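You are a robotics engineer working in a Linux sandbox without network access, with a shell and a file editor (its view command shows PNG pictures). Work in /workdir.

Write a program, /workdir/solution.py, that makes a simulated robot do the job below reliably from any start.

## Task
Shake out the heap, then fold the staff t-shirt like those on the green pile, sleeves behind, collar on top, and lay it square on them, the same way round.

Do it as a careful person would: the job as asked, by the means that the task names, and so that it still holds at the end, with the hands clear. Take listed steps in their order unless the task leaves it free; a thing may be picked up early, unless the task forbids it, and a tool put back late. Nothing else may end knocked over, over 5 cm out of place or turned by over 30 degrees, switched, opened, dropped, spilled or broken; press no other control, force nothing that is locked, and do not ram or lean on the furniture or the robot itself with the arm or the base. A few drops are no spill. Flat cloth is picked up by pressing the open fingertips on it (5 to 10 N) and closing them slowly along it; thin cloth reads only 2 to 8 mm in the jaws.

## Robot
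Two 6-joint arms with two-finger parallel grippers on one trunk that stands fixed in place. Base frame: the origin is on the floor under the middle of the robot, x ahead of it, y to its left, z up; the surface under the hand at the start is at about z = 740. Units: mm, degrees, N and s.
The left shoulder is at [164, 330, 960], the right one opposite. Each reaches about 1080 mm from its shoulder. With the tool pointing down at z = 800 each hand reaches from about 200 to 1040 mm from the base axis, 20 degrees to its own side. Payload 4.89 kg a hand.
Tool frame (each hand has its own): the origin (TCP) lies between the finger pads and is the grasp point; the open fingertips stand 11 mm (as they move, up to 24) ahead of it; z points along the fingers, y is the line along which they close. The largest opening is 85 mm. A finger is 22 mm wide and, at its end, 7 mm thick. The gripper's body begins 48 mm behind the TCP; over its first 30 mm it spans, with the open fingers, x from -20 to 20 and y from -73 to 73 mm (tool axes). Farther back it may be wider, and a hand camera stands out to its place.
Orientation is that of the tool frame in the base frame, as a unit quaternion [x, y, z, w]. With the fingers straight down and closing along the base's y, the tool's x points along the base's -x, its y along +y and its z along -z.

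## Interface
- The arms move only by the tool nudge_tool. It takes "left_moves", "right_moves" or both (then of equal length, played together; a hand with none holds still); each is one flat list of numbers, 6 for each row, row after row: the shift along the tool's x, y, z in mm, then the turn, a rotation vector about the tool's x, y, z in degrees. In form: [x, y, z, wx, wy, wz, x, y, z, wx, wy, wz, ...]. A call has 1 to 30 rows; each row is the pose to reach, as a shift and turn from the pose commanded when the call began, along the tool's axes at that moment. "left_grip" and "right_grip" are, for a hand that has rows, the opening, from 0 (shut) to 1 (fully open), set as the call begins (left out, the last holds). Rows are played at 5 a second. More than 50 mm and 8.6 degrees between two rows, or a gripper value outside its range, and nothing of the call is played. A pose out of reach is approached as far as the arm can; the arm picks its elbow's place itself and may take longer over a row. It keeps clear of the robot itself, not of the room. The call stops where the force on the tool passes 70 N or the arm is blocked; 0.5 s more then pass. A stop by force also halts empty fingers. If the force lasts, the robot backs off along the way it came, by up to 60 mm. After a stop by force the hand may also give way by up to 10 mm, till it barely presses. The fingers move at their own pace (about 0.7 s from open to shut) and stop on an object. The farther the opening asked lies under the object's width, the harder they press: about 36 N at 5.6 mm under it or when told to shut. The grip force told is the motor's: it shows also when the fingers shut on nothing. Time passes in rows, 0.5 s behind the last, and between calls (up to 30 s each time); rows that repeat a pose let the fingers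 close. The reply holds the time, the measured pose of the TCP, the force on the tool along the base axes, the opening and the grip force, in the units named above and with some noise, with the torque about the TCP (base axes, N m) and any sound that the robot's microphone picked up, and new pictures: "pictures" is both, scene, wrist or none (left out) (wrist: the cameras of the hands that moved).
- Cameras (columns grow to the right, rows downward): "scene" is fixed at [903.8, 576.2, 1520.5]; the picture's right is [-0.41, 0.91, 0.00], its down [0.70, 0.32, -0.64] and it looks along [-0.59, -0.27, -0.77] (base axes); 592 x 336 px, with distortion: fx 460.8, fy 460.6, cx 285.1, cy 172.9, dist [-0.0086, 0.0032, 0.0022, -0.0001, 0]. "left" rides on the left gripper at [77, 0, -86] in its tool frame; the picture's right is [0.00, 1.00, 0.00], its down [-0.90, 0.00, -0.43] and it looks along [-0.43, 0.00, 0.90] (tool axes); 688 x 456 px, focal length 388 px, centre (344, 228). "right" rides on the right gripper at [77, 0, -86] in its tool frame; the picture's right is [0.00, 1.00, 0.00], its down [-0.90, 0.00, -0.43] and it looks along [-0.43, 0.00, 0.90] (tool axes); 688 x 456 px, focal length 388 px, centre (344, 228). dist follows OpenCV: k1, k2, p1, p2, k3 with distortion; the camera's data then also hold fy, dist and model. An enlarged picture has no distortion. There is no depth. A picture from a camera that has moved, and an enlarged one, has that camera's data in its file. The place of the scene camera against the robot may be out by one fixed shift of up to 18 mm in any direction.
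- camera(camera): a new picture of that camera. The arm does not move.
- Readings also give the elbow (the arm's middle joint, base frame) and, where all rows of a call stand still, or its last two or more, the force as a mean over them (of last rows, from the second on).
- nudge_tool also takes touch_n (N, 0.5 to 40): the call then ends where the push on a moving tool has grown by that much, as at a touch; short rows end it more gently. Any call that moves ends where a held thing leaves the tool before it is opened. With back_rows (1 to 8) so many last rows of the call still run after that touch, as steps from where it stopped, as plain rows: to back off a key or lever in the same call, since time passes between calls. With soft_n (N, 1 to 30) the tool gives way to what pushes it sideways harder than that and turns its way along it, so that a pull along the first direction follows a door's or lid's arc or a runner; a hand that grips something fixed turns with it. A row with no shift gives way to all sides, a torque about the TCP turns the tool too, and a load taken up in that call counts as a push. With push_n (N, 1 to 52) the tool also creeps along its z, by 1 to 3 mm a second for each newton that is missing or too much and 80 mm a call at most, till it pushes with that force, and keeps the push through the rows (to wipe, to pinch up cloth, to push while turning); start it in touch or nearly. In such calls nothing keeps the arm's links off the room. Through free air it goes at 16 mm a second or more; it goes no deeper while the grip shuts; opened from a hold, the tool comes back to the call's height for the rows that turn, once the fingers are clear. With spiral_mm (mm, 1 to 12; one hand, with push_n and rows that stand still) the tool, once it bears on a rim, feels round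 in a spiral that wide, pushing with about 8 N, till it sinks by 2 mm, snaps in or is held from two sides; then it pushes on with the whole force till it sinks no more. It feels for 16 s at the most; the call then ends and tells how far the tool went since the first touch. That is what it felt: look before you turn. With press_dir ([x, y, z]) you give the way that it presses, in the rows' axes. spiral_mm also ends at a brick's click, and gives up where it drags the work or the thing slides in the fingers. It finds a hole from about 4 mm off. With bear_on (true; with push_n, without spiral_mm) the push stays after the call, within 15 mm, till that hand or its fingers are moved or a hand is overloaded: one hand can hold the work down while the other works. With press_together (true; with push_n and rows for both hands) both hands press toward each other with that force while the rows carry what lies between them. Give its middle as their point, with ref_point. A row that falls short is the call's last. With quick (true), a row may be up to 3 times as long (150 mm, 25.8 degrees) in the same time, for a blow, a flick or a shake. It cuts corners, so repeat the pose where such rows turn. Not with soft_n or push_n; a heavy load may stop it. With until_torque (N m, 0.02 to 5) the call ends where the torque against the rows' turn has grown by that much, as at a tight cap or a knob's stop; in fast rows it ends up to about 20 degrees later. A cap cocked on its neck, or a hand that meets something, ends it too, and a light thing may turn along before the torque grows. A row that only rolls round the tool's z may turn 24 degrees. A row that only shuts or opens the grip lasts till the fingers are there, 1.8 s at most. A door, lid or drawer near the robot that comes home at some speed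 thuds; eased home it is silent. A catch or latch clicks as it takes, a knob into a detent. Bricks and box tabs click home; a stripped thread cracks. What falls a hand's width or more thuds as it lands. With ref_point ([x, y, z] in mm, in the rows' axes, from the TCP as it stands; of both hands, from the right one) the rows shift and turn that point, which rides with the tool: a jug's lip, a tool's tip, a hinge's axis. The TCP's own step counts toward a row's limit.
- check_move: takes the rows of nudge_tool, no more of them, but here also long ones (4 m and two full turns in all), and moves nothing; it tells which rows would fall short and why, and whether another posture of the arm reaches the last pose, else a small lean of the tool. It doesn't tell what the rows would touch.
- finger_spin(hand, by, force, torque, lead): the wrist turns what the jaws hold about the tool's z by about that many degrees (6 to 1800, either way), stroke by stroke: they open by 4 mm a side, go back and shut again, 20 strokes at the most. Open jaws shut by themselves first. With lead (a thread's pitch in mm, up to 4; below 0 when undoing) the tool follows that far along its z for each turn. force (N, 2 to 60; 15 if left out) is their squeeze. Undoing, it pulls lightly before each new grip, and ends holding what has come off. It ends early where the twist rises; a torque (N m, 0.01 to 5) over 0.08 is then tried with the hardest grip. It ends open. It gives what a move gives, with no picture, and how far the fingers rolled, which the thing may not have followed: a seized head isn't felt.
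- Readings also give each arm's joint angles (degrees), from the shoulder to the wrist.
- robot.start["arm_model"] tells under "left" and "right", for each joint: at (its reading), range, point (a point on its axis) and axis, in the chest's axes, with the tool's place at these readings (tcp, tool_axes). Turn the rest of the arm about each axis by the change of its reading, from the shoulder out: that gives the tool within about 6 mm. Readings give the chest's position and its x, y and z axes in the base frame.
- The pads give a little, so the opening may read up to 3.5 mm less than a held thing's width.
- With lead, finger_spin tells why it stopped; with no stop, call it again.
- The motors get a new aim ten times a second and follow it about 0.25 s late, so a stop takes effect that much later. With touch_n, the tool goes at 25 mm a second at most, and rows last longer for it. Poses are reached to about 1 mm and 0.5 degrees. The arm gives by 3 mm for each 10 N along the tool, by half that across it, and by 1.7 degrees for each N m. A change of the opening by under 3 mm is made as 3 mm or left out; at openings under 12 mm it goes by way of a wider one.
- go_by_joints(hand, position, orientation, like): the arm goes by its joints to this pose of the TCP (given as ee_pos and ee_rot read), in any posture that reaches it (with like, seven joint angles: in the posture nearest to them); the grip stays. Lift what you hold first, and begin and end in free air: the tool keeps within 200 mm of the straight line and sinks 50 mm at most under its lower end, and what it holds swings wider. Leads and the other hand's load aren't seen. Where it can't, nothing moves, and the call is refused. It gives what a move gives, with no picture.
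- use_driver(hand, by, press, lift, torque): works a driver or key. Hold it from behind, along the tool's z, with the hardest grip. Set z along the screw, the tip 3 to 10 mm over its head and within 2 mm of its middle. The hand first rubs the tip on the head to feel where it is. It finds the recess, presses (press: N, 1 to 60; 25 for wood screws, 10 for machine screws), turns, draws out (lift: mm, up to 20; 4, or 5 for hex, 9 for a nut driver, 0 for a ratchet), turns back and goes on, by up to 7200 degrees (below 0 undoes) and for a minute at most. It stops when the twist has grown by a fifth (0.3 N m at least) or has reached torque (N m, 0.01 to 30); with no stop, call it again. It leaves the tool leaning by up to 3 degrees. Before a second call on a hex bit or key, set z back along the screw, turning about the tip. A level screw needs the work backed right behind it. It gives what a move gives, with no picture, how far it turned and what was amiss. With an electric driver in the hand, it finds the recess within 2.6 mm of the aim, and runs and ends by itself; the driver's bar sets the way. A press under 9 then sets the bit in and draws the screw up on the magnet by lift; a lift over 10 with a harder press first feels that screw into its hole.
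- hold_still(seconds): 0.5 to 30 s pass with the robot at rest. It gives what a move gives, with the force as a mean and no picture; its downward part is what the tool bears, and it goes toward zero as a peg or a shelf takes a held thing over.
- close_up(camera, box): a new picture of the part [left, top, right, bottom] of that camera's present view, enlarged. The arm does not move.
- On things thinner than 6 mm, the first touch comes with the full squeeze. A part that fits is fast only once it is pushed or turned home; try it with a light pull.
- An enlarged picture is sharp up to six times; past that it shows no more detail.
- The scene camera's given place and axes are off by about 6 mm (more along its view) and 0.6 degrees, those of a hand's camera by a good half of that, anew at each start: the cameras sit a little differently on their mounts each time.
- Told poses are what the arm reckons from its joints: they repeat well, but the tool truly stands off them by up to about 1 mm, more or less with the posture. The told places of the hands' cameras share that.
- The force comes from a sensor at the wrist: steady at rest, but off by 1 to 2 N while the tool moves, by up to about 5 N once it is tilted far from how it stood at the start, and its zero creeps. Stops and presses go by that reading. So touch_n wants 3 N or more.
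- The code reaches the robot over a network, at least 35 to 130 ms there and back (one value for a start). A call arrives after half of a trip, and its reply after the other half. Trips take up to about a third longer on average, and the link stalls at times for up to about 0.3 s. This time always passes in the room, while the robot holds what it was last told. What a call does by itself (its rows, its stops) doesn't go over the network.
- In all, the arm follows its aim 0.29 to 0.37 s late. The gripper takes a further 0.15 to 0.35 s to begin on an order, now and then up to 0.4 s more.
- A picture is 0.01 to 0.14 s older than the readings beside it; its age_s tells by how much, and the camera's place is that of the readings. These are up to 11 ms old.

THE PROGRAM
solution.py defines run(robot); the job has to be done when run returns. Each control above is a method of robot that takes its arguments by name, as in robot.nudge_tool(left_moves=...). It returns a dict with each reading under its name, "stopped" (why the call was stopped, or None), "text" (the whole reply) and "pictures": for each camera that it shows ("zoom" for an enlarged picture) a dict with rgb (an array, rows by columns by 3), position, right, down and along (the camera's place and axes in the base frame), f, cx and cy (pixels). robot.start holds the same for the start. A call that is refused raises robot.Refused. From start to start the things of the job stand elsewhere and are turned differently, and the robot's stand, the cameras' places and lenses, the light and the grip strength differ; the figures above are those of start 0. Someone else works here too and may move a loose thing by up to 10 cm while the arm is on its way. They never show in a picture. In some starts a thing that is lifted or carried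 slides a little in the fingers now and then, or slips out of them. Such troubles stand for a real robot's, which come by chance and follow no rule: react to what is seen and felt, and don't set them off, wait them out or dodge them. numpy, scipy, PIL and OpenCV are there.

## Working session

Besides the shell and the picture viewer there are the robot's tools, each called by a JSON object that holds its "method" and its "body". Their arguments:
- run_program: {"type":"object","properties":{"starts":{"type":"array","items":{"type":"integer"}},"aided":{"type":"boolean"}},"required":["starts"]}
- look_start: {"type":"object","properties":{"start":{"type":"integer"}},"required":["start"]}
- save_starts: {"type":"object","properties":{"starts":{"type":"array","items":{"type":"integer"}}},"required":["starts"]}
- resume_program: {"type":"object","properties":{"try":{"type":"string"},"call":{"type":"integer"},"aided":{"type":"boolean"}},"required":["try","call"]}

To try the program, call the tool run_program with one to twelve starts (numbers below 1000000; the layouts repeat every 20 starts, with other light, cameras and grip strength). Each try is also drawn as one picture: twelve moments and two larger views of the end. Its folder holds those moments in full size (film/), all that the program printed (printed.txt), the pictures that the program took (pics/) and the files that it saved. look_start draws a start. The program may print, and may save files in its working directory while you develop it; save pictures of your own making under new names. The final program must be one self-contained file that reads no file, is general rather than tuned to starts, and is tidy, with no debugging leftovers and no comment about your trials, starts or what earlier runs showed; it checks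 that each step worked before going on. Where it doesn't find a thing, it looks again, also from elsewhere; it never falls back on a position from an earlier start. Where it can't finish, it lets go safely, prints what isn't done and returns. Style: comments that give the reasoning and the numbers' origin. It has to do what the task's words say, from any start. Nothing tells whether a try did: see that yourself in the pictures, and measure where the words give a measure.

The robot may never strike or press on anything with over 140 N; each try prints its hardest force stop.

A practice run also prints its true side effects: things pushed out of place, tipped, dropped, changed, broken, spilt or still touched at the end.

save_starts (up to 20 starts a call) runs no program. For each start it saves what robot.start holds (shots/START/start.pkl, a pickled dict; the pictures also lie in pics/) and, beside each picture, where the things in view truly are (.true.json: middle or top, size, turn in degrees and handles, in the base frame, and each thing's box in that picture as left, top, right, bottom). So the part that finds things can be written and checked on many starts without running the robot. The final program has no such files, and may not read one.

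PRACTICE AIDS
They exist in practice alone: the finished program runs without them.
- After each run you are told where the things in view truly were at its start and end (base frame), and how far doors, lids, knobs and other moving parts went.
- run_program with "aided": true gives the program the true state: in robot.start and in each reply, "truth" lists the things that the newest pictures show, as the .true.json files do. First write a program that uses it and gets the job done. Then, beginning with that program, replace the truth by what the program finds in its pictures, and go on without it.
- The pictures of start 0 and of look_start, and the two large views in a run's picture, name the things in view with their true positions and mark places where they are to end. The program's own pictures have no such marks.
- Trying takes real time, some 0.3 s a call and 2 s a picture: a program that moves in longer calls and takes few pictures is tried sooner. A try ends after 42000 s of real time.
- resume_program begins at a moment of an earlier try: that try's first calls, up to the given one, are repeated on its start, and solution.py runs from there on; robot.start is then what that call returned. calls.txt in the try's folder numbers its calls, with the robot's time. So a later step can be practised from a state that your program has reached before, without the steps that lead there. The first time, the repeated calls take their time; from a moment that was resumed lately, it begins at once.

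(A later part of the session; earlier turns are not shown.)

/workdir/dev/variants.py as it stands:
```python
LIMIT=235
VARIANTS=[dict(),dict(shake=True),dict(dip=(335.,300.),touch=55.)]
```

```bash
            if k.get(h+'_grip',1)==0 and h not in s.held:
                m=s.material(s.tip(h)[:2])
                if m is not None: s.held[h]=m
                if s.tip(h)[2]>748: s.warn.append(f'HIGH {s.tip(h)}')
            p0=np.array(r[h+'_ee_pos']); R0=Rot.from_quat(r[h+'_ee_rot']); pp,RR=p0,R0; f=3 if k.get('quick') else 1
            for i,m in enumerate(M):
                p=p0+R0.apply(m[:3]); R=R0*Rot.from_rotvec(m[3:],degrees=True); w=[]
                if np.linalg.norm(p-pp)>50*f or np.degrees((RR.inv()*R).magnitude())>8.6*f: w.append('ROW TOO LONG')
                if extension(h,p,R)>806: w.append(f'REACH {extension(h,p,R):.0f}')
                y=R.apply([0,1,0]); q6=wrap(np.degrees(np.arctan2(y[1],y[0]))-90-heading(h,p-242*R.apply([0,0,1])))
                if abs(q6)>172: w.append(f'Q6 {q6:.0f}')
                if w: s.warn.append(f'{w} {h} {np.round(p)} t{r["t"]:.0f}')
                pp,RR=p,R; P[h][i]=(p,R)
            r[h+'_ee_pos']=list(pp); r[h+'_ee_rot']=list(RR.as_quat())
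            if h+'_grip' in k: r[h+'_grip_width']=3. if h in s.held else 85*k[h+'_grip']
        g=[gap(P['left'][i],P['right'][i]) for i in range(n)]
        if min(g)<22: s.warn.append(f'GAP {min(g):.0f} row {np.argmin(g)}/{n} t{r["t"]:.0f}')
        r['t']+=n/5+.6; s.r=r
        if list(s.held)==['left'] and s.tip('left')[2]<820 and s.tip('left')[1]>s.pile.neck[1]+850 and 'right_moves' in k and n>6 and 'right_grip' not in k:
            uv=s.held['left'][0]; c=s.far(uv); L=np.linalg.norm(c-uv)-30; e=s.tip('left')[:2]; d=-S.along(70); w=S.along(160)
            s.blob=(np.array([e,e+d*L*.6+w*80,e+d*(L+22),e+d*L*.6-w*80]),(e+d*L,c)); s.layers=[]
        return r
    def camera(s,camera):
        if camera=='scene': return dict(s.r,pictures={camera:s.start['pictures'][camera]})
        p=np.array(s.r[camera+'_ee_pos']); R=Rot.from_quat(s.r[camera+'_ee_rot']); ax=np.array([[0,1,0],[-.9,0,-.43],[-.43,0,.9]]); ax=ax/np.linalg.norm(ax,axis=1,keepdims=True)
        told=dict(position=p+R.apply([77,0,-86]),right=R.apply(ax[0]),down=R.apply(ax[1]),along=R.apply(ax[2]),f=388.,cx=344.,cy=228.)
        E,dp=s.err[camera]; C=p+R.apply(np.array([77,0,-86])+dp); M=np.array([[388,0,344],[0,388,228],[0,0,1]])@(R*E).apply(ax)
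        im=np.full((456,688,3),60,np.uint8)
        def paste(tex,A,b,z):
            H=M@np.column_stack([[*A[:,0],0],[*A[:,1],0],S.at(b,z)-C]); w=cv2.warpPerspective(tex,H,(688,456)); a=w[...,3:]/255.
            im[:]=(im*(1-a)+w[...,:3]).clip(0,255)
        def poly(P,z,col):
            lo=P.min(0)-4; t=np.zeros(tuple((np.ptp(P,axis=0)[::-1]/2+6).astype(int))+(4,),np.uint8); cv2.fillPoly(t,[np.round((P-lo)/2).astype(np.int32)],col+(255,)); paste(t,2*np.eye(2),lo,z)
        box=lambda a,b,c,d:np.array([(a,c),(b,c),(b,d),(a,d)],float)
        poly(box(s.x0,s.x0+700,-500,1200),740,(165,165,165)); poly(box(s.x0+430,s.x0+660,s.tub-300,s.tub),840,(235,228,215))
        if s.blob is not None: poly(s.blob[0],745,GREEN)
        A=s.pile.axes.T; paste(PTEX,A,s.pile.neck-A@[400,50],778)
        for A,b,cut in s.layers:
            t=TEX[int(np.linalg.det(A)>0)].copy(); U,V=np.meshgrid(np.arange(800)-400,np.arange(800)-50); t[(U-cut[0][0])*cut[1][0]+(V-cut[0][1])*cut[1][1]<0]=0
            t[A[0,0]*U+A[0,1]*V+b[0]<s.x0-6]=0
            paste(t,A,b-A@[400,50],798 if s.final else 745)
        return dict(s.r,pictures={camera:dict(told,rgb=im)})
if __name__=='__main__':
    seed=int(sys.argv[1])
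    for st in map(int,sys.argv[2:]):
        d=f'/tmp/fk/start{st}'; os.makedirs(d,exist_ok=True); os.chdir(d); [os.remove(f) for f in glob.glob('v*.png')]
        spec=importlib.util.spec_from_file_location('solution','/workdir/solution.py'); m=importlib.util.module_from_spec(spec); spec.loader.exec_module(m); m.LIMIT=400
        w=World(st,seed); t=time.time(); so=sys.stdout; sys.stdout=open('printed.txt','w'); m.run(w); sys.stdout.close(); sys.stdout=so
        out=open('printed.txt').read().split('\n')
        print('==',st,f't={w.r["t"]:.0f} cpu={time.time()-t:.0f}',[l.replace('done: ','') for l in out if l and not l.startswith(('look','{','turns'))])
        if w.final: print('   final',[(w.pile.own(p[:2]).round(),uv.round()) for p,uv in zip(w.final[:2],w.final[2:])])
        for x in w.warn[:8]: print('   ',x)
E
sh dev/build.sh; python dev/world.py 0 0
```

```text
== 0 t=137 cpu=7 ['shake_out', 'lay_by_side', 'lay_by_hem', 'fold_hem_under', 'packet: length 362, collar 1, skew 0.3, waviness 1.0', 'order 1 fault 1 leaning 4', 'order -1 fault 0 leaning 0', 'lay_on_pile']
   final [(array([130., 342.]), array([146., 349.])), (array([129.,  71.]), array([147.,  88.]))]
    ['REACH 834'] right [ 628.  -94. 1314.] t134
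    ['REACH 834'] right [ 628.  -94. 1314.] t134
```

```bash
cd /workdir; ls; ls dev; wc -l dev/p*.py dev/tail.py dev/world.py; cat dev/build.sh; cat dev/p1_arms.py
```

```text
dev
pics
runs
shots
solution.py
start0
__pycache__
build.sh
core.py
draw.py
exp.py
fake.py
fk.sh
geo.py
lib0.py
lock_t1_0
lock_t1_1
mont.py
p1_arms.py
p2_see.py
p3_job.py
tail.py
variants.py
world.py
  233 dev/p1_arms.py
  318 dev/p2_see.py
  459 dev/p3_job.py
   56 dev/tail.py
  108 dev/world.py
 1174 total
cd /workdir
(cat dev/p1_arms.py dev/p2_see.py dev/p3_job.py dev/tail.py; grep -v '^import' dev/draw.py; cat dev/variants.py) | sed 's/sys.modules.get(__name__) or NS/NS/' > solution.py
cat dev/p1_arms.py dev/p2_see.py dev/p3_job.py > /tmp/S.py
import itertools

import cv2
import numpy as np
from scipy import ndimage, optimize, spatial
from scipy.spatial.transform import Rotation as Rot

HANDS = ("left", "right")
UP = np.array([0.0, 0.0, 1.0])
TABLE = 740.0   # height of the table top, from the task


def norm(v):
    return float(np.linalg.norm(v))


def unit(v):
    return np.asarray(v, float) / max(norm(v), 1e-9)


def bearing(v):
    return float(np.degrees(np.arctan2(v[1], v[0])))


def along(degrees):
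    return np.array([np.cos(np.radians(degrees)), np.sin(np.radians(degrees))])


def at(xy, z):
    return np.array([xy[0], xy[1], z], float)


def distances(places, place):
    return np.linalg.norm(places - place, axis=-1)


def wrap(degrees, period=360.0):
    return (degrees + period / 2) % period - period / 2


# ------------------------------------------------------------------------------ the arms' shape
# Lengths are those of robot.start["arm_model"]: each arm works in an upright plane through its
# base axis, with the wrist 134 mm and the upper arm 138 mm to the inner side of that plane.
BASE = {"left": np.array([60.0, 420.0, 960.0]), "right": np.array([60.0, -420.0, 960.0])}
INNER = {"left": -1.0, "right": 1.0}
UPPER_ARM, FOREARM, WRIST_STEP, WRIST_TO_TCP = 425.0, 392.0, 100.0, 242.0
STRETCH = 798.0     # shoulder to wrist; 817 is the straight arm, which moves badly
TIP = 24.0          # the shut fingertips stand this far ahead of the TCP
# Radii of upper arm, elbow, forearm, two wrist links, gripper, fingers and camera, with the
# margin that check_move keeps between the arms included.
RADII = np.repeat([86.0, 72, 54, 54, 48, 50, 33, 20], 6)
# The same for the room's solids; the fingers are meant to touch.
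BULK = np.repeat([75.0, 62, 48, 48, 48, 46, 0, 42], 6)
LEANS = np.array([[0.0, 0.0]] + [amount * along(way) for amount in (10, 20, 30, 42, 56, 72)
                                 for way in range(0, 360, 30)])


def attitude(yaw, lean=(0.0, 0.0)):
    """Fingers down and closing along the bearing yaw + 90, then tipped so that they point
    towards the level vector lean, by its length in degrees."""
    lean = np.asarray(lean, float)
    tilt = np.stack([lean[..., 1], -lean[..., 0], 0 * lean[..., 0]], -1)
    return Rot.from_rotvec(tilt, degrees=True) * Rot.from_euler("yz", [180, yaw], degrees=True)


def heading(hand, p):
    """Bearing of the arm's plane when its wrist is above p."""
    d = np.asarray(p, float)[..., :2] - BASE[hand][:2]
    offset = np.arcsin(INNER[hand] * 134 / np.maximum(np.linalg.norm(d, axis=-1), 150))
    return np.degrees(np.arctan2(d[..., 1], d[..., 0]) - offset)


def arm_shape(hand, tip, yaw, leans):
    """For each lean: points along the links, and the distance from shoulder to wrist."""
    axes = attitude(yaw, leans).as_matrix()
    x, z = axes[..., 0], axes[..., 2]
    tcp = tip - TIP * z
    wrist = tcp - WRIST_TO_TCP * z
    a = np.radians(heading(hand, wrist))
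    normal = np.stack([-np.sin(a), np.cos(a), 0 * a], -1)
    step = np.cross(z, normal)
    middle = wrist - WRIST_STEP * step / np.linalg.norm(step, axis=-1, keepdims=True)
    first = middle - 134 * INNER[hand] * normal
    stretch = np.linalg.norm(first - BASE[hand], axis=-1, keepdims=True)
    out, span = (first - BASE[hand]) / stretch, np.minimum(stretch, UPPER_ARM + FOREARM)
    foot = (UPPER_ARM ** 2 - FOREARM ** 2 + span ** 2) / (2 * span)
    elbow = BASE[hand] + foot * out + np.sqrt(np.maximum(UPPER_ARM ** 2 - foot ** 2, 0)) * np.cross(out, normal)
    inner = 138 * INNER[hand] * normal
    links = [(BASE[hand] + inner, elbow + inner), (elbow + inner, elbow), (elbow, first), (first, middle),
             (middle, wrist), (wrist - 20 * z, tcp - 70 * z), (tcp - 70 * z, tcp + 10 * z),
             (tcp - 86 * z, tcp - 86 * z + 77 * x)]
    return np.stack([p + t * (q - p) for p, q in links for t in np.linspace(0, 1, 6)], 1), stretch[:, 0]


def gap(one, other):
    """Room left between two arms given as points along their links."""
    return float((np.linalg.norm(one[:, None] - other[None], axis=2) - RADII[:, None] - RADII[None]).min())


def best_pair(options):
    """Of each hand's (cost, fault, pose, shape), the cheapest two that keep clear of each other.
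    Returns the poses and by how many mm they break a limit."""
    best = (np.inf,)
    ranked = [sorted(options[hand], key=lambda option: option[0])[:30] for hand in HANDS]
    for left, right in sorted(itertools.product(*ranked), key=lambda pair: pair[0][0] + pair[1][0]):
        if left[0] + right[0] >= best[0]:
            break
        room = gap(left[3], right[3])
        cost = left[0] + right[0] + 3 * max(45 - room, 0)
        if cost < best[0]:
            best = (cost, {"left": left[2], "right": right[2]}, max(left[1], right[1], 25 - room))
    return best[1:]


class Setback(Exception):
    """A step did not come out as planned; the job looks again and goes on from what it sees."""


class Arms:
    """Moves the fingertips along way points, and leans each tool as reach and room demand.
    A hand's pose is (fingertip, yaw, lean)."""

    def __init__(self, robot):
        self.robot, self.last = robot, robot.start
        self.solids = []    # (lowest corner, highest corner) of what the links must keep off
        self.aim, self.now = {}, {hand: (None, 0.0) for hand in HANDS}
        self.take_readings(HANDS)

    def take_readings(self, hands):
        """Goes on from where the hands are rather than from where they were sent."""
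        for hand in hands:
            p, turn = np.array(self.last[hand + "_ee_pos"], float), Rot.from_quat(self.last[hand + "_ee_rot"])
            z, before = turn.apply(UP), self.now[hand][1]
            lean = unit(z[:2]) * np.degrees(np.arccos(np.clip(-z[2], -1, 1)))
            yaw = -(attitude(0, lean).inv() * turn).as_rotvec(degrees=True)[2]
            self.aim[hand] = (p, turn)
            self.now[hand] = (p + TIP * z, before + wrap(yaw - before), lean)

    def tip(self, hand):
        return self.now[hand][0]

    def holding(self):
        """The hands with cloth in them: it reads 2 to 8 mm, a thick bunch more, empty jaws 0."""
        return [hand for hand in HANDS if 0.8 < self.last[hand + "_grip_width"] < 25]

    def push(self, hand):
        return self.last[hand + "_force"][2]

    def picture(self, camera):
        return self.robot.camera(camera=camera)["pictures"][camera]

    def options(self, hand, tip, yaw, leans, costs):
        """What best_pair wants, for each lean; the fault is by how many mm one arm breaks its limits."""
        shape, stretch = arm_shape(hand, tip, yaw, leans)
        wrist = shape[:, 29]
        fault = np.maximum(stretch - STRETCH, 0)
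        # A wrist near its own base axis swings the elbow about, towards the room's fittings.
        fault += np.maximum(290 - distances(wrist[:, :2], BASE[hand][:2]), 0)
        fault += np.maximum(np.abs(yaw - heading(hand, wrist)) - 168, 0) * 5   # the last joint ends at 175
        for low, high in self.solids:
            fault += np.maximum(BULK - distances(shape, shape.clip(low, high)), 0).max(1)
        return [(cost + 5 * bad, bad, (tip, yaw, lean), links) for cost, bad, lean, links in zip(costs, fault, leans, shape)]

    def free_options(self, hand, tip, yaw, before):
        """Any lean will do; a small one, and one like the last, is better."""
        leans = np.vstack([LEANS, before])
        return self.options(hand, tip, yaw, leans, distances(leans, 0) + 0.6 * distances(leans, before))

    def plan(self, ways, now):
        """Rows for way points, and their worst fault. A way point gives (tip, yaw) or (tip, yaw, lean)
        for a hand or both, and the speed in mm/s or the least number of rows."""
        rows, worst = [], 0.0
        for way in ways:
            start = now
            goal = {h: (np.array(way[h][0], float), way[h][1], (*way[h], None)[2]) if h in way else start[h] for h in HANDS}
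            length = max(norm(goal[h][0] - start[h][0]) for h in HANDS)
            turn = max(abs(goal[h][1] - start[h][1]) for h in HANDS)
            count = max(int(np.ceil(max(5 * length / way.get("speed", 600), turn / 20))), way.get("rows", 1))
            stages = min(count, int(np.ceil(max(length / 130, turn / 40, 1))))
            for stage in range(1, stages + 1):
                done, options = round(count * stage / stages), {}
                for h in HANDS:
                    tip, yaw = (a + (b - a) * done / count for a, b in zip(start[h][:2], goal[h][:2]))
                    if goal[h][2] is None or (h in way and stage < stages):
                        options[h] = self.free_options(h, tip, yaw, now[h][2])
                    else:
                        options[h] = self.options(h, tip, yaw, np.array([goal[h][2]], float), [0])
                end, fault = best_pair(options)
                swing = max(np.hypot(end[h][1] - now[h][1], norm(end[h][2] - now[h][2])) for h in HANDS)
                steps = max(done - round(count * (stage - 1) / stages), int(np.ceil(swing / 23)))
                rows += [{h: tuple(a + (b - a) * k / steps for a, b in zip(now[h], end[h])) for h in HANDS}
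                         for k in range(1, steps + 1)]
                now, worst = end, max(worst, fault)
        return rows, worst

    def move(self, *ways, grip=None, touch_n=None):
        """Plays the way points; grip gives openings in mm. With touch_n the move may end early.
        Raises Setback if it is cut short otherwise, or if cloth slips out."""
        grip = grip or {}
        hands = [h for h in HANDS if h in grip or any(h in way for way in ways)]
        held = set(self.holding()) - set(grip)
        rows, _ = self.plan(ways, self.now)
        for first in range(0, len(rows), 30):
            part, aims = rows[first:first + 30], {}
            call = {hand + "_grip": opening / 85 for hand, opening in grip.items()}
            if touch_n:
                call["touch_n"] = touch_n
            for hand in hands:
                p0, turn0 = self.aim[hand]
                turns = [attitude(*row[hand][1:]) for row in part]
                poses = [(p0, turn0)] + [(row[hand][0] - TIP * turn.apply(UP), turn) for row, turn in zip(part, turns)]
                call[hand + "_moves"] = [float(v) for p, turn in poses[1:] for v in (
                    *turn0.inv().apply(p - p0), *(turn0.inv() * turn).as_rotvec(degrees=True))]
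                if any(norm(b[0] - a[0]) > 49.9 or np.degrees((a[1].inv() * b[1]).magnitude()) > 8.5
                       for a, b in zip(poses, poses[1:])):
                    call["quick"] = True
                aims[hand] = poses[-1]
            try:
                self.last = self.robot.nudge_tool(**call)
            except self.robot.Refused as refusal:
                raise Setback("a move was refused: %s" % refusal)
            stopped = self.last["stopped"]
            if stopped or "out of reach" in self.last["text"]:
                self.take_readings(hands)
            else:
                self.aim.update(aims)
                self.now = part[-1]
            if held - set(self.holding()):
                raise Setback("the cloth slipped out")
            if stopped and touch_n:
                return
            if stopped or any(norm(self.aim[h][0] - aims[h][0]) > 20 for h in hands):
                raise Setback("a move was cut short: %s" % (stopped or "out of reach"))
```

```bash
cd /workdir; cat dev/p2_see.py
```

```text
# ------------------------------------------------------------------------------ seeing from above
CELL = 2.0
ORIGIN = np.array([100.0, -650.0])
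GRID = (580, 1050)  # rows along x and columns along y: the table and the floor round it
# One open finger in a hand camera's picture, with a margin; the other is its mirror image.
FINGER = np.array([(168, 272), (220, 272), (228, 345), (185, 456), (0, 456), (0, 408), (50, 394), (95, 358), (135, 303)])


def to_mm(cells):
    return np.asarray(cells, float) * CELL + ORIGIN


def to_cell(xy):
    return (np.asarray(xy, float) - ORIGIN) / CELL


def points(mask):
    return to_mm(np.argwhere(mask))


def sample(grid, xy):
    return ndimage.map_coordinates(grid.astype(np.float32), np.atleast_2d(to_cell(xy)).T, order=1)


def disc(radius):
    return cv2.getStructuringElement(cv2.MORPH_ELLIPSE, (2 * int(radius / CELL) + 1,) * 2)


def blobs(mask, least):
    """The connected parts of a mask that have at least this area, largest first."""
    labels, _ = ndimage.label(mask)
    area = np.bincount(labels.ravel())[1:] * CELL ** 2
    return [labels == k + 1 for k in np.argsort(-area) if area[k] >= least]


def greenness(rgb):
    """About 0.15 on the shirts and 0 on the table, in light or shade."""
    return (rgb[..., 1] - np.maximum(rgb[..., 0], rgb[..., 2])) / (rgb.sum(-1) + 0.06)


def is_cup(rgb):
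    """The orange cup of the print: red far above blue, unlike the cream tub or the brown floor."""
    return (rgb[..., 0] - rgb[..., 2] > 0.2 * rgb.sum(-1)) & (rgb[..., 0] > 0.6)


class View:
    """A hand camera's picture, with its colours scaled so that the table is (1, 1, 1)."""

    def __init__(self, picture, turn=(0.0, 0.0, 0.0)):
        rgb = picture["rgb"].astype(np.float32)
        level = np.percentile(rgb, 75)
        self.dim = level < 45
        rgb = cv2.GaussianBlur(rgb, (0, 0), 2.0 if self.dim else 0.6) / max(level, 1.0)   # dim pictures are grainy
        self.clear = np.zeros(rgb.shape[:2], np.uint8)
        self.clear[3:-3, 3:-3] = 1
        cv2.fillPoly(self.clear, [FINGER, FINGER * [-1, 1] + [rgb.shape[1], 0]], 0)
        plain = rgb[(self.clear > 0) & (greenness(rgb) < 0.04)]
        light = plain.sum(1)
        self.rgb = rgb / np.maximum(np.median(plain[light >= np.median(light)], axis=0), 0.02)
        self.position = np.array(picture["position"], float)
        self.lens = np.array([[picture["f"], 0, picture["cx"]], [0, picture["f"], picture["cy"]], [0, 0, 1]])
        self.axes = Rot.from_rotvec(turn, degrees=True).as_matrix() @ [picture[k] for k in ("right", "down", "along")]

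    def flatten(self, z):
        """The picture laid on the level z, and how steeply each cell is seen (0 where it is not)."""
        cells = np.column_stack([[0, CELL, 0], [CELL, 0, 0], at(ORIGIN, z) - self.position])
        rgb, seen = (cv2.warpPerspective(image, self.lens @ self.axes @ cells, GRID[::-1],
                                         flags=cv2.WARP_INVERSE_MAP | cv2.INTER_LINEAR) for image in (self.rgb, self.clear))
        x, y = (ORIGIN[k] + CELL * np.arange(GRID[k]) - self.position[k] for k in (0, 1))
        steep = 1 / (1 + (x[:, None] ** 2 + y[None] ** 2) / (self.position[2] - z) ** 2)
        return rgb, seen * steep * (0.3 if self.dim else 1.0)

    def shade(self, corners, z):
        """The cells of the level z that lie behind a solid with these corners."""
        rays = corners - self.position
        ends = self.position[:2] + rays[:, :2] * (z - self.position[2]) / rays[:, 2:]
        hidden = np.zeros(GRID, np.uint8)
        cv2.fillConvexPoly(hidden, cv2.convexHull(np.round(to_cell(ends)[:, ::-1]).astype(np.int32)), 1)
        return hidden > 0


class Map:
    """Several views on one level, each cell from the steepest. hidden: corners of a solid to leave out."""

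    def __init__(self, views, z, hidden=None):
        self.rgb, best = np.zeros(GRID + (3,), np.float32), np.zeros(GRID)
        for view in views:
            rgb, steep = view.flatten(z)
            if hidden is not None:
                steep[view.shade(hidden, z)] = 0
            self.rgb[steep > best] = rgb[steep > best]
            best = np.maximum(best, steep)
        self.seen = best > 0
        self.green = ndimage.binary_opening(greenness(self.rgb) > 0.06, iterations=2)
        self.orange = is_cup(self.rgb) & (cv2.dilate(self.green.astype(np.uint8), disc(30)) > 0)
        # Closing by 10 mm takes in the print's letters where a fold runs through them.
        closed = cv2.morphologyEx((self.green | self.orange).astype(np.uint8), cv2.MORPH_CLOSE, disc(10))
        self.cloth = ndimage.binary_fill_holes(closed)

    def prints(self, within=True):
        """For each whole print that shows: the middle of its cup, and the bearing from there to the word."""
        found, white = [], points(self.cloth & ~self.orange & (greenness(self.rgb) < 0.06))
        for blob in blobs(self.orange & within, 450):    # the orange has about 900 square mm
            cup = points(blob).mean(0)
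            near = white[distances(white, cup) < 110] - cup
            down = unit(near.sum(0))
            for _ in range(3):
                word = near[near @ down > 28]
                if len(word) < 150:
                    break
                down = np.linalg.eigh(np.cov(word.T))[1][:, 0]
                down *= np.sign(word.mean(0) @ down)
            else:   # the word is 140 mm long, and its middle 50 mm under the cup's
                across = word @ [down[1], -down[0]]
                if 115 < np.ptp(across) < 170 and abs(across.mean()) < 15 and abs(word.mean(0) @ down - 50) < 14:
                    found.append((cup, bearing(down)))
        return found

    def rim(self, mask, near_edge=0.0):
        """Points every 8 mm along the true outline of a mask, and their outward normals."""
        lines = cv2.findContours(mask.astype(np.uint8), cv2.RETR_EXTERNAL, cv2.CHAIN_APPROX_NONE)[0]
        line = np.vstack([ndimage.gaussian_filter1d(to_mm(part[:, 0, ::-1]), 1.5, axis=0, mode="wrap")[::4] for part in lines])
        soft = cv2.GaussianBlur(mask.astype(np.float32), (0, 0), 3.5)
        normals = -np.column_stack([sample(slope, line) for slope in np.gradient(soft)])
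        normals /= np.linalg.norm(normals, axis=1, keepdims=True) + 1e-9
        true = (sample(self.seen, line + 8 * normals) > 0.9) & (line[:, 0] > near_edge + 4)
        return (line + CELL / 2 * normals)[true], normals[true]


def near_edge(views):
    """x of the table's near edge: the commonest step from the dark floor to the light top."""
    found = []
    for view in views:
        rgb, steep = view.flatten(TABLE)
        light = np.log(cv2.blur(rgb.sum(2), (9, 1)) + 0.06)
        step = (light[4:] - light[:-4]) * (steep[4:] > 0) * (steep[:-4] > 0) * (greenness(rgb)[:-4] < 0.04)
        step = ndimage.uniform_filter1d(step[:275, ::5], 3, axis=0)    # as far as x = 650
        found += list(ORIGIN[0] + CELL * (step.argmax(0)[step.max(0) > 0.25] + 2))
    found = np.array(found)
    if len(found) < 20:
        return None
    commonest = found[np.argmax((np.abs(found[:, None] - found) < 8).sum(1))]
    return float(found[np.abs(found - commonest) < 12].mean())


# ------------------------------------------------------------------------------ patterns
class Pose:
    """Where a pattern lies: u runs across it and v from the neck to the hem, along the bearing."""

    def __init__(self, neck, way):
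        self.neck, self.way = np.array(neck, float), float(way)
        self.axes = np.array([along(way - 90), along(way)])

    def world(self, uv):
        return self.neck + np.asarray(uv, float) @ self.axes

    def own(self, xy):
        return (np.asarray(xy, float) - self.neck) @ self.axes.T


class Pattern:
    """A symmetric outline with the print's cup on its middle line, to be fitted to a partly hidden rim."""

    def __init__(self, half, cup):
        half = np.array(half, float)
        self.corners = np.vstack([half, half[-2:0:-1] * [-1, 1]])
        self.cup = np.array([0.0, cup])
        line, normals = [], []
        for a, b in zip(self.corners, np.roll(self.corners, -1, axis=0)):
            count = max(round(norm(b - a) / 4), 1)
            line += [a + (b - a) * (k + 0.5) / count for k in range(count)]
            normals += [unit(b - a)[::-1] * [1, -1]] * count
        self.line, self.normals = np.array(line), np.array(normals)
        self.tree = spatial.cKDTree(self.line)

    def compare(self, pose, rim, normals, spread):
        """For each rim point: how far it lies outside, how well it matches (0 to 1), the nearest normal."""
        own = pose.own(rim)
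        distance, k = self.tree.query(own)
        outside = ((own - self.line[k]) * self.normals[k]).sum(1)
        normal = self.normals[k] @ pose.axes
        match = np.exp(-0.5 * (distance / spread) ** 2) * ((normal * normals).sum(1) > 0.85)
        return np.where(distance > 6, np.sign(outside) * distance, outside), match, normal

    def from_print(self, cup, way):
        return Pose(cup - self.cup[1] * along(way), way)

    def refine(self, pose, rim, normals, cup=None):
        """Draws the outline onto the rim in ever narrower steps; the cup counts as 160 mm of rim each way."""
        for spread in (26, 20, 16, 13, 10, 10):
            outside, weight, normal = self.compare(pose, rim, normals, spread)
            places, pivot = rim, pose.world(self.cup)
            if cup is not None:
                places, normal = np.vstack([rim, cup, cup]), np.vstack([normal, np.eye(2)])
                outside, weight = np.append(outside, cup - pivot), np.append(weight, [20, 20])
            arm = (places - pivot) / 300
            rows = np.column_stack([normal, arm[:, 0] * normal[:, 1] - arm[:, 1] * normal[:, 0]])
            step = np.linalg.solve(rows.T @ (rows * weight[:, None]) + 0.3 * np.eye(3), rows.T @ (weight * outside))
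            pose = self.from_print(pivot + step[:2], pose.way + np.degrees(step[2] / 300))
        return pose

    def search(self, rim, normals):
        """The pose that matches the longest stretch of rim and leaves the least of it outside."""
        guesses = []
        for way in range(0, 360, 4):    # each pair of points with like normals votes for a place of the neck
            axes = Pose((0, 0), way).axes
            i, j = np.nonzero(normals @ (self.normals[::2] @ axes).T > 0.975)
            cells = np.round((rim[i] - self.line[::2][j] @ axes + 1500) / 14).astype(int).clip(0, 255)
            votes = np.bincount(cells[:, 0] * 256 + cells[:, 1], minlength=256 * 256).reshape(256, 256)
            votes = cv2.blur(votes.astype(np.float32), (2, 2))
            for _ in range(4):
                i, j = np.unravel_index(votes.argmax(), votes.shape)
                guesses.append(Pose((np.array([i, j]) - 0.5) * 14 - 1500, way))
                votes[max(i - 4, 0):i + 5, max(j - 4, 0):j + 5] = 0

        def worth(pose, spread):
            outside, match, _ = self.compare(pose, rim, normals, spread)
            return match.sum() - np.clip((outside - 15) / 30, 0, 1).sum()

        guesses.sort(key=lambda pose: -worth(pose, 18))
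        return max((self.refine(guess, rim, normals) for guess in guesses[:30]), key=lambda pose: worth(pose, 11))

    def matched(self, pose, rim, normals):
        """The rim points that lie on the outline, as (u, v)."""
        return pose.own(rim[self.compare(pose, rim, normals, 12)[1] > 0.4])


# Half outlines in mm, from the middle of the collar round to the middle of the far end, and the v
# of the cup; measured in top views of the spread shirt and of the pile.
SHOULDER, CUFF, HEM = np.array([208.0, 58.0]), np.array([368.0, 162.0]), np.array([243.0, 665.0])
SHIRT = Pattern([(0, 20), (45, 16), (78, 0), SHOULDER, CUFF, (298, 286), (246, 272), HEM, (0, HEM[1])], 228)
PILE = Pattern([(0, 17), (45, 13), (73, 0), (87, 17), (138, 32), (134, 346), (0, 351)], 229)


class Shirt:
    """What a map shows of the shirt on the table."""

    def __init__(self, chart, mask, edge):
        self.chart, self.mask, self.edge = chart, mask, edge
        self.cloth = points(mask)
        self.rim, self.normals = chart.rim(mask, edge)
        prints = chart.prints(mask)
        self.face_up = bool(prints)
        if prints:
            self.printed = SHIRT.from_print(*prints[0])
            chest = self.printed.own(self.rim)[:, 1] < 500      # the cloth shears, so far parts mislead
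            self.pose = SHIRT.refine(self.printed, self.rim[chest], self.normals[chest], prints[0][0])
        else:
            self.pose = SHIRT.search(self.rim, self.normals)
        self.matched = SHIRT.matched(self.pose, self.rim, self.normals)
        self.spill = float((SHIRT.compare(self.pose, self.rim, self.normals, 12)[0] > 30).sum() * 8)
        self.spread = self.covers(230, 70, 630)
        # Heaps and bunches match up to 570 mm by chance, a half-open shirt 900 mm.
        self.known = self.spread > 0.42 and 8 * len(self.matched) - self.spill > (500 if prints else 620)
        # Only a shirt that lies open has no fold to hide its print in.
        self.face_down = self.known and self.spread > 0.85 and not (chart.orange & mask).sum() > 25

    def covers(self, half, first, last):
        """The share of a strip of the pattern, as far as it is on the table, that has cloth."""
        places = self.pose.world([(u, v) for u in np.linspace(-half, half, 31) for v in np.arange(first, last + 1, 10)])
        places = places[(places[:, 0] > self.edge + 6) & (sample(self.chart.seen, places) > 0.9)]
        return float(sample(self.mask, places).mean()) if len(places) > 30 else 0.0

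    def found(self, low, high):
        """The length of rim that matches the pattern within a box of (u, v)."""
        low, high = np.minimum(low, high), np.maximum(low, high)
        return 8 * int(np.all((self.matched >= low) & (self.matched <= high), axis=1).sum())

    def corner(self, uv, outward, radius):
        """The grip for the outermost tip of cloth near a place of the pattern, or None."""
        near = self.cloth[distances(self.cloth, self.pose.world(uv)) < radius]
        if len(near) == 0:
            return None
        tip = near[np.argmax(near @ (np.array(outward) @ self.pose.axes))]
        return grip_at(self.cloth, tip) if distances(self.rim, tip).min() < 14 else None

    def hem_grip(self, side):
        return self.corner(HEM * [side, 1], (side, 1), 110)

    def sleeve_grip(self, side):
        """A grip on the sleeve's top edge, as near to the cuff as that edge lies free."""
        for share, outward, radius in [(1, (1, -0.2), 50)] + [(share, (0.55, -0.84), 30) for share in (0.7, 0.4, 0.1)]:
            uv = (SHOULDER + share * (CUFF - SHOULDER)) * [side, 1]
            grip = self.corner(uv, np.array(outward) * [side, 1], radius)
            if grip and grip[0][0] > self.edge + 15 and self.found(uv - 70, uv + 70) >= 72:
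                return grip
        return None

    def edge_line(self, direction, within):
        """The straight line through the rim that faces a direction of (u, v), inside a box of (u, v):
        its distance along that direction, its skew in degrees, and its waviness in mm; or None."""
        direction = np.array(direction, float)
        own = self.pose.own(self.rim)
        own = own[np.all((own >= np.min(within, 0)) & (own <= np.max(within, 0)), axis=1)
                  & (self.normals @ (direction @ self.pose.axes) > 0.8)]
        if len(own) < 8:
            return None
        across = own @ [direction[1], -direction[0]]
        slope, offset = np.polyfit(across, own @ direction, 1)
        return offset + slope * across.mean(), np.degrees(np.arctan(slope)), np.std(own @ direction - slope * across)

    def tips(self):
        """Grips for the sharp places of the rim, sharpest first; a lone corner is thinner than a fold."""
        kernel = disc(45).astype(np.float32)
        share = sample(cv2.filter2D(self.mask.astype(np.float32), -1, kernel / kernel.sum()), self.rim)
        tips = []
        for tip in self.rim[np.argsort(share)]:
            if tip[0] > self.edge + 15 and all(norm(tip - other) > 60 for other in tips):
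                tips.append(tip)
        return [grip_at(self.cloth, tip) for tip in tips[:8]]


def grip_at(cloth, tip):
    """A place 22 mm inside a tip of cloth, and the bearing across the tip for the fingers to close along."""
    inward = unit(cloth[distances(cloth, tip) < 45].mean(0) - tip)
    return tip + 22 * inward, bearing(inward) + 90
```

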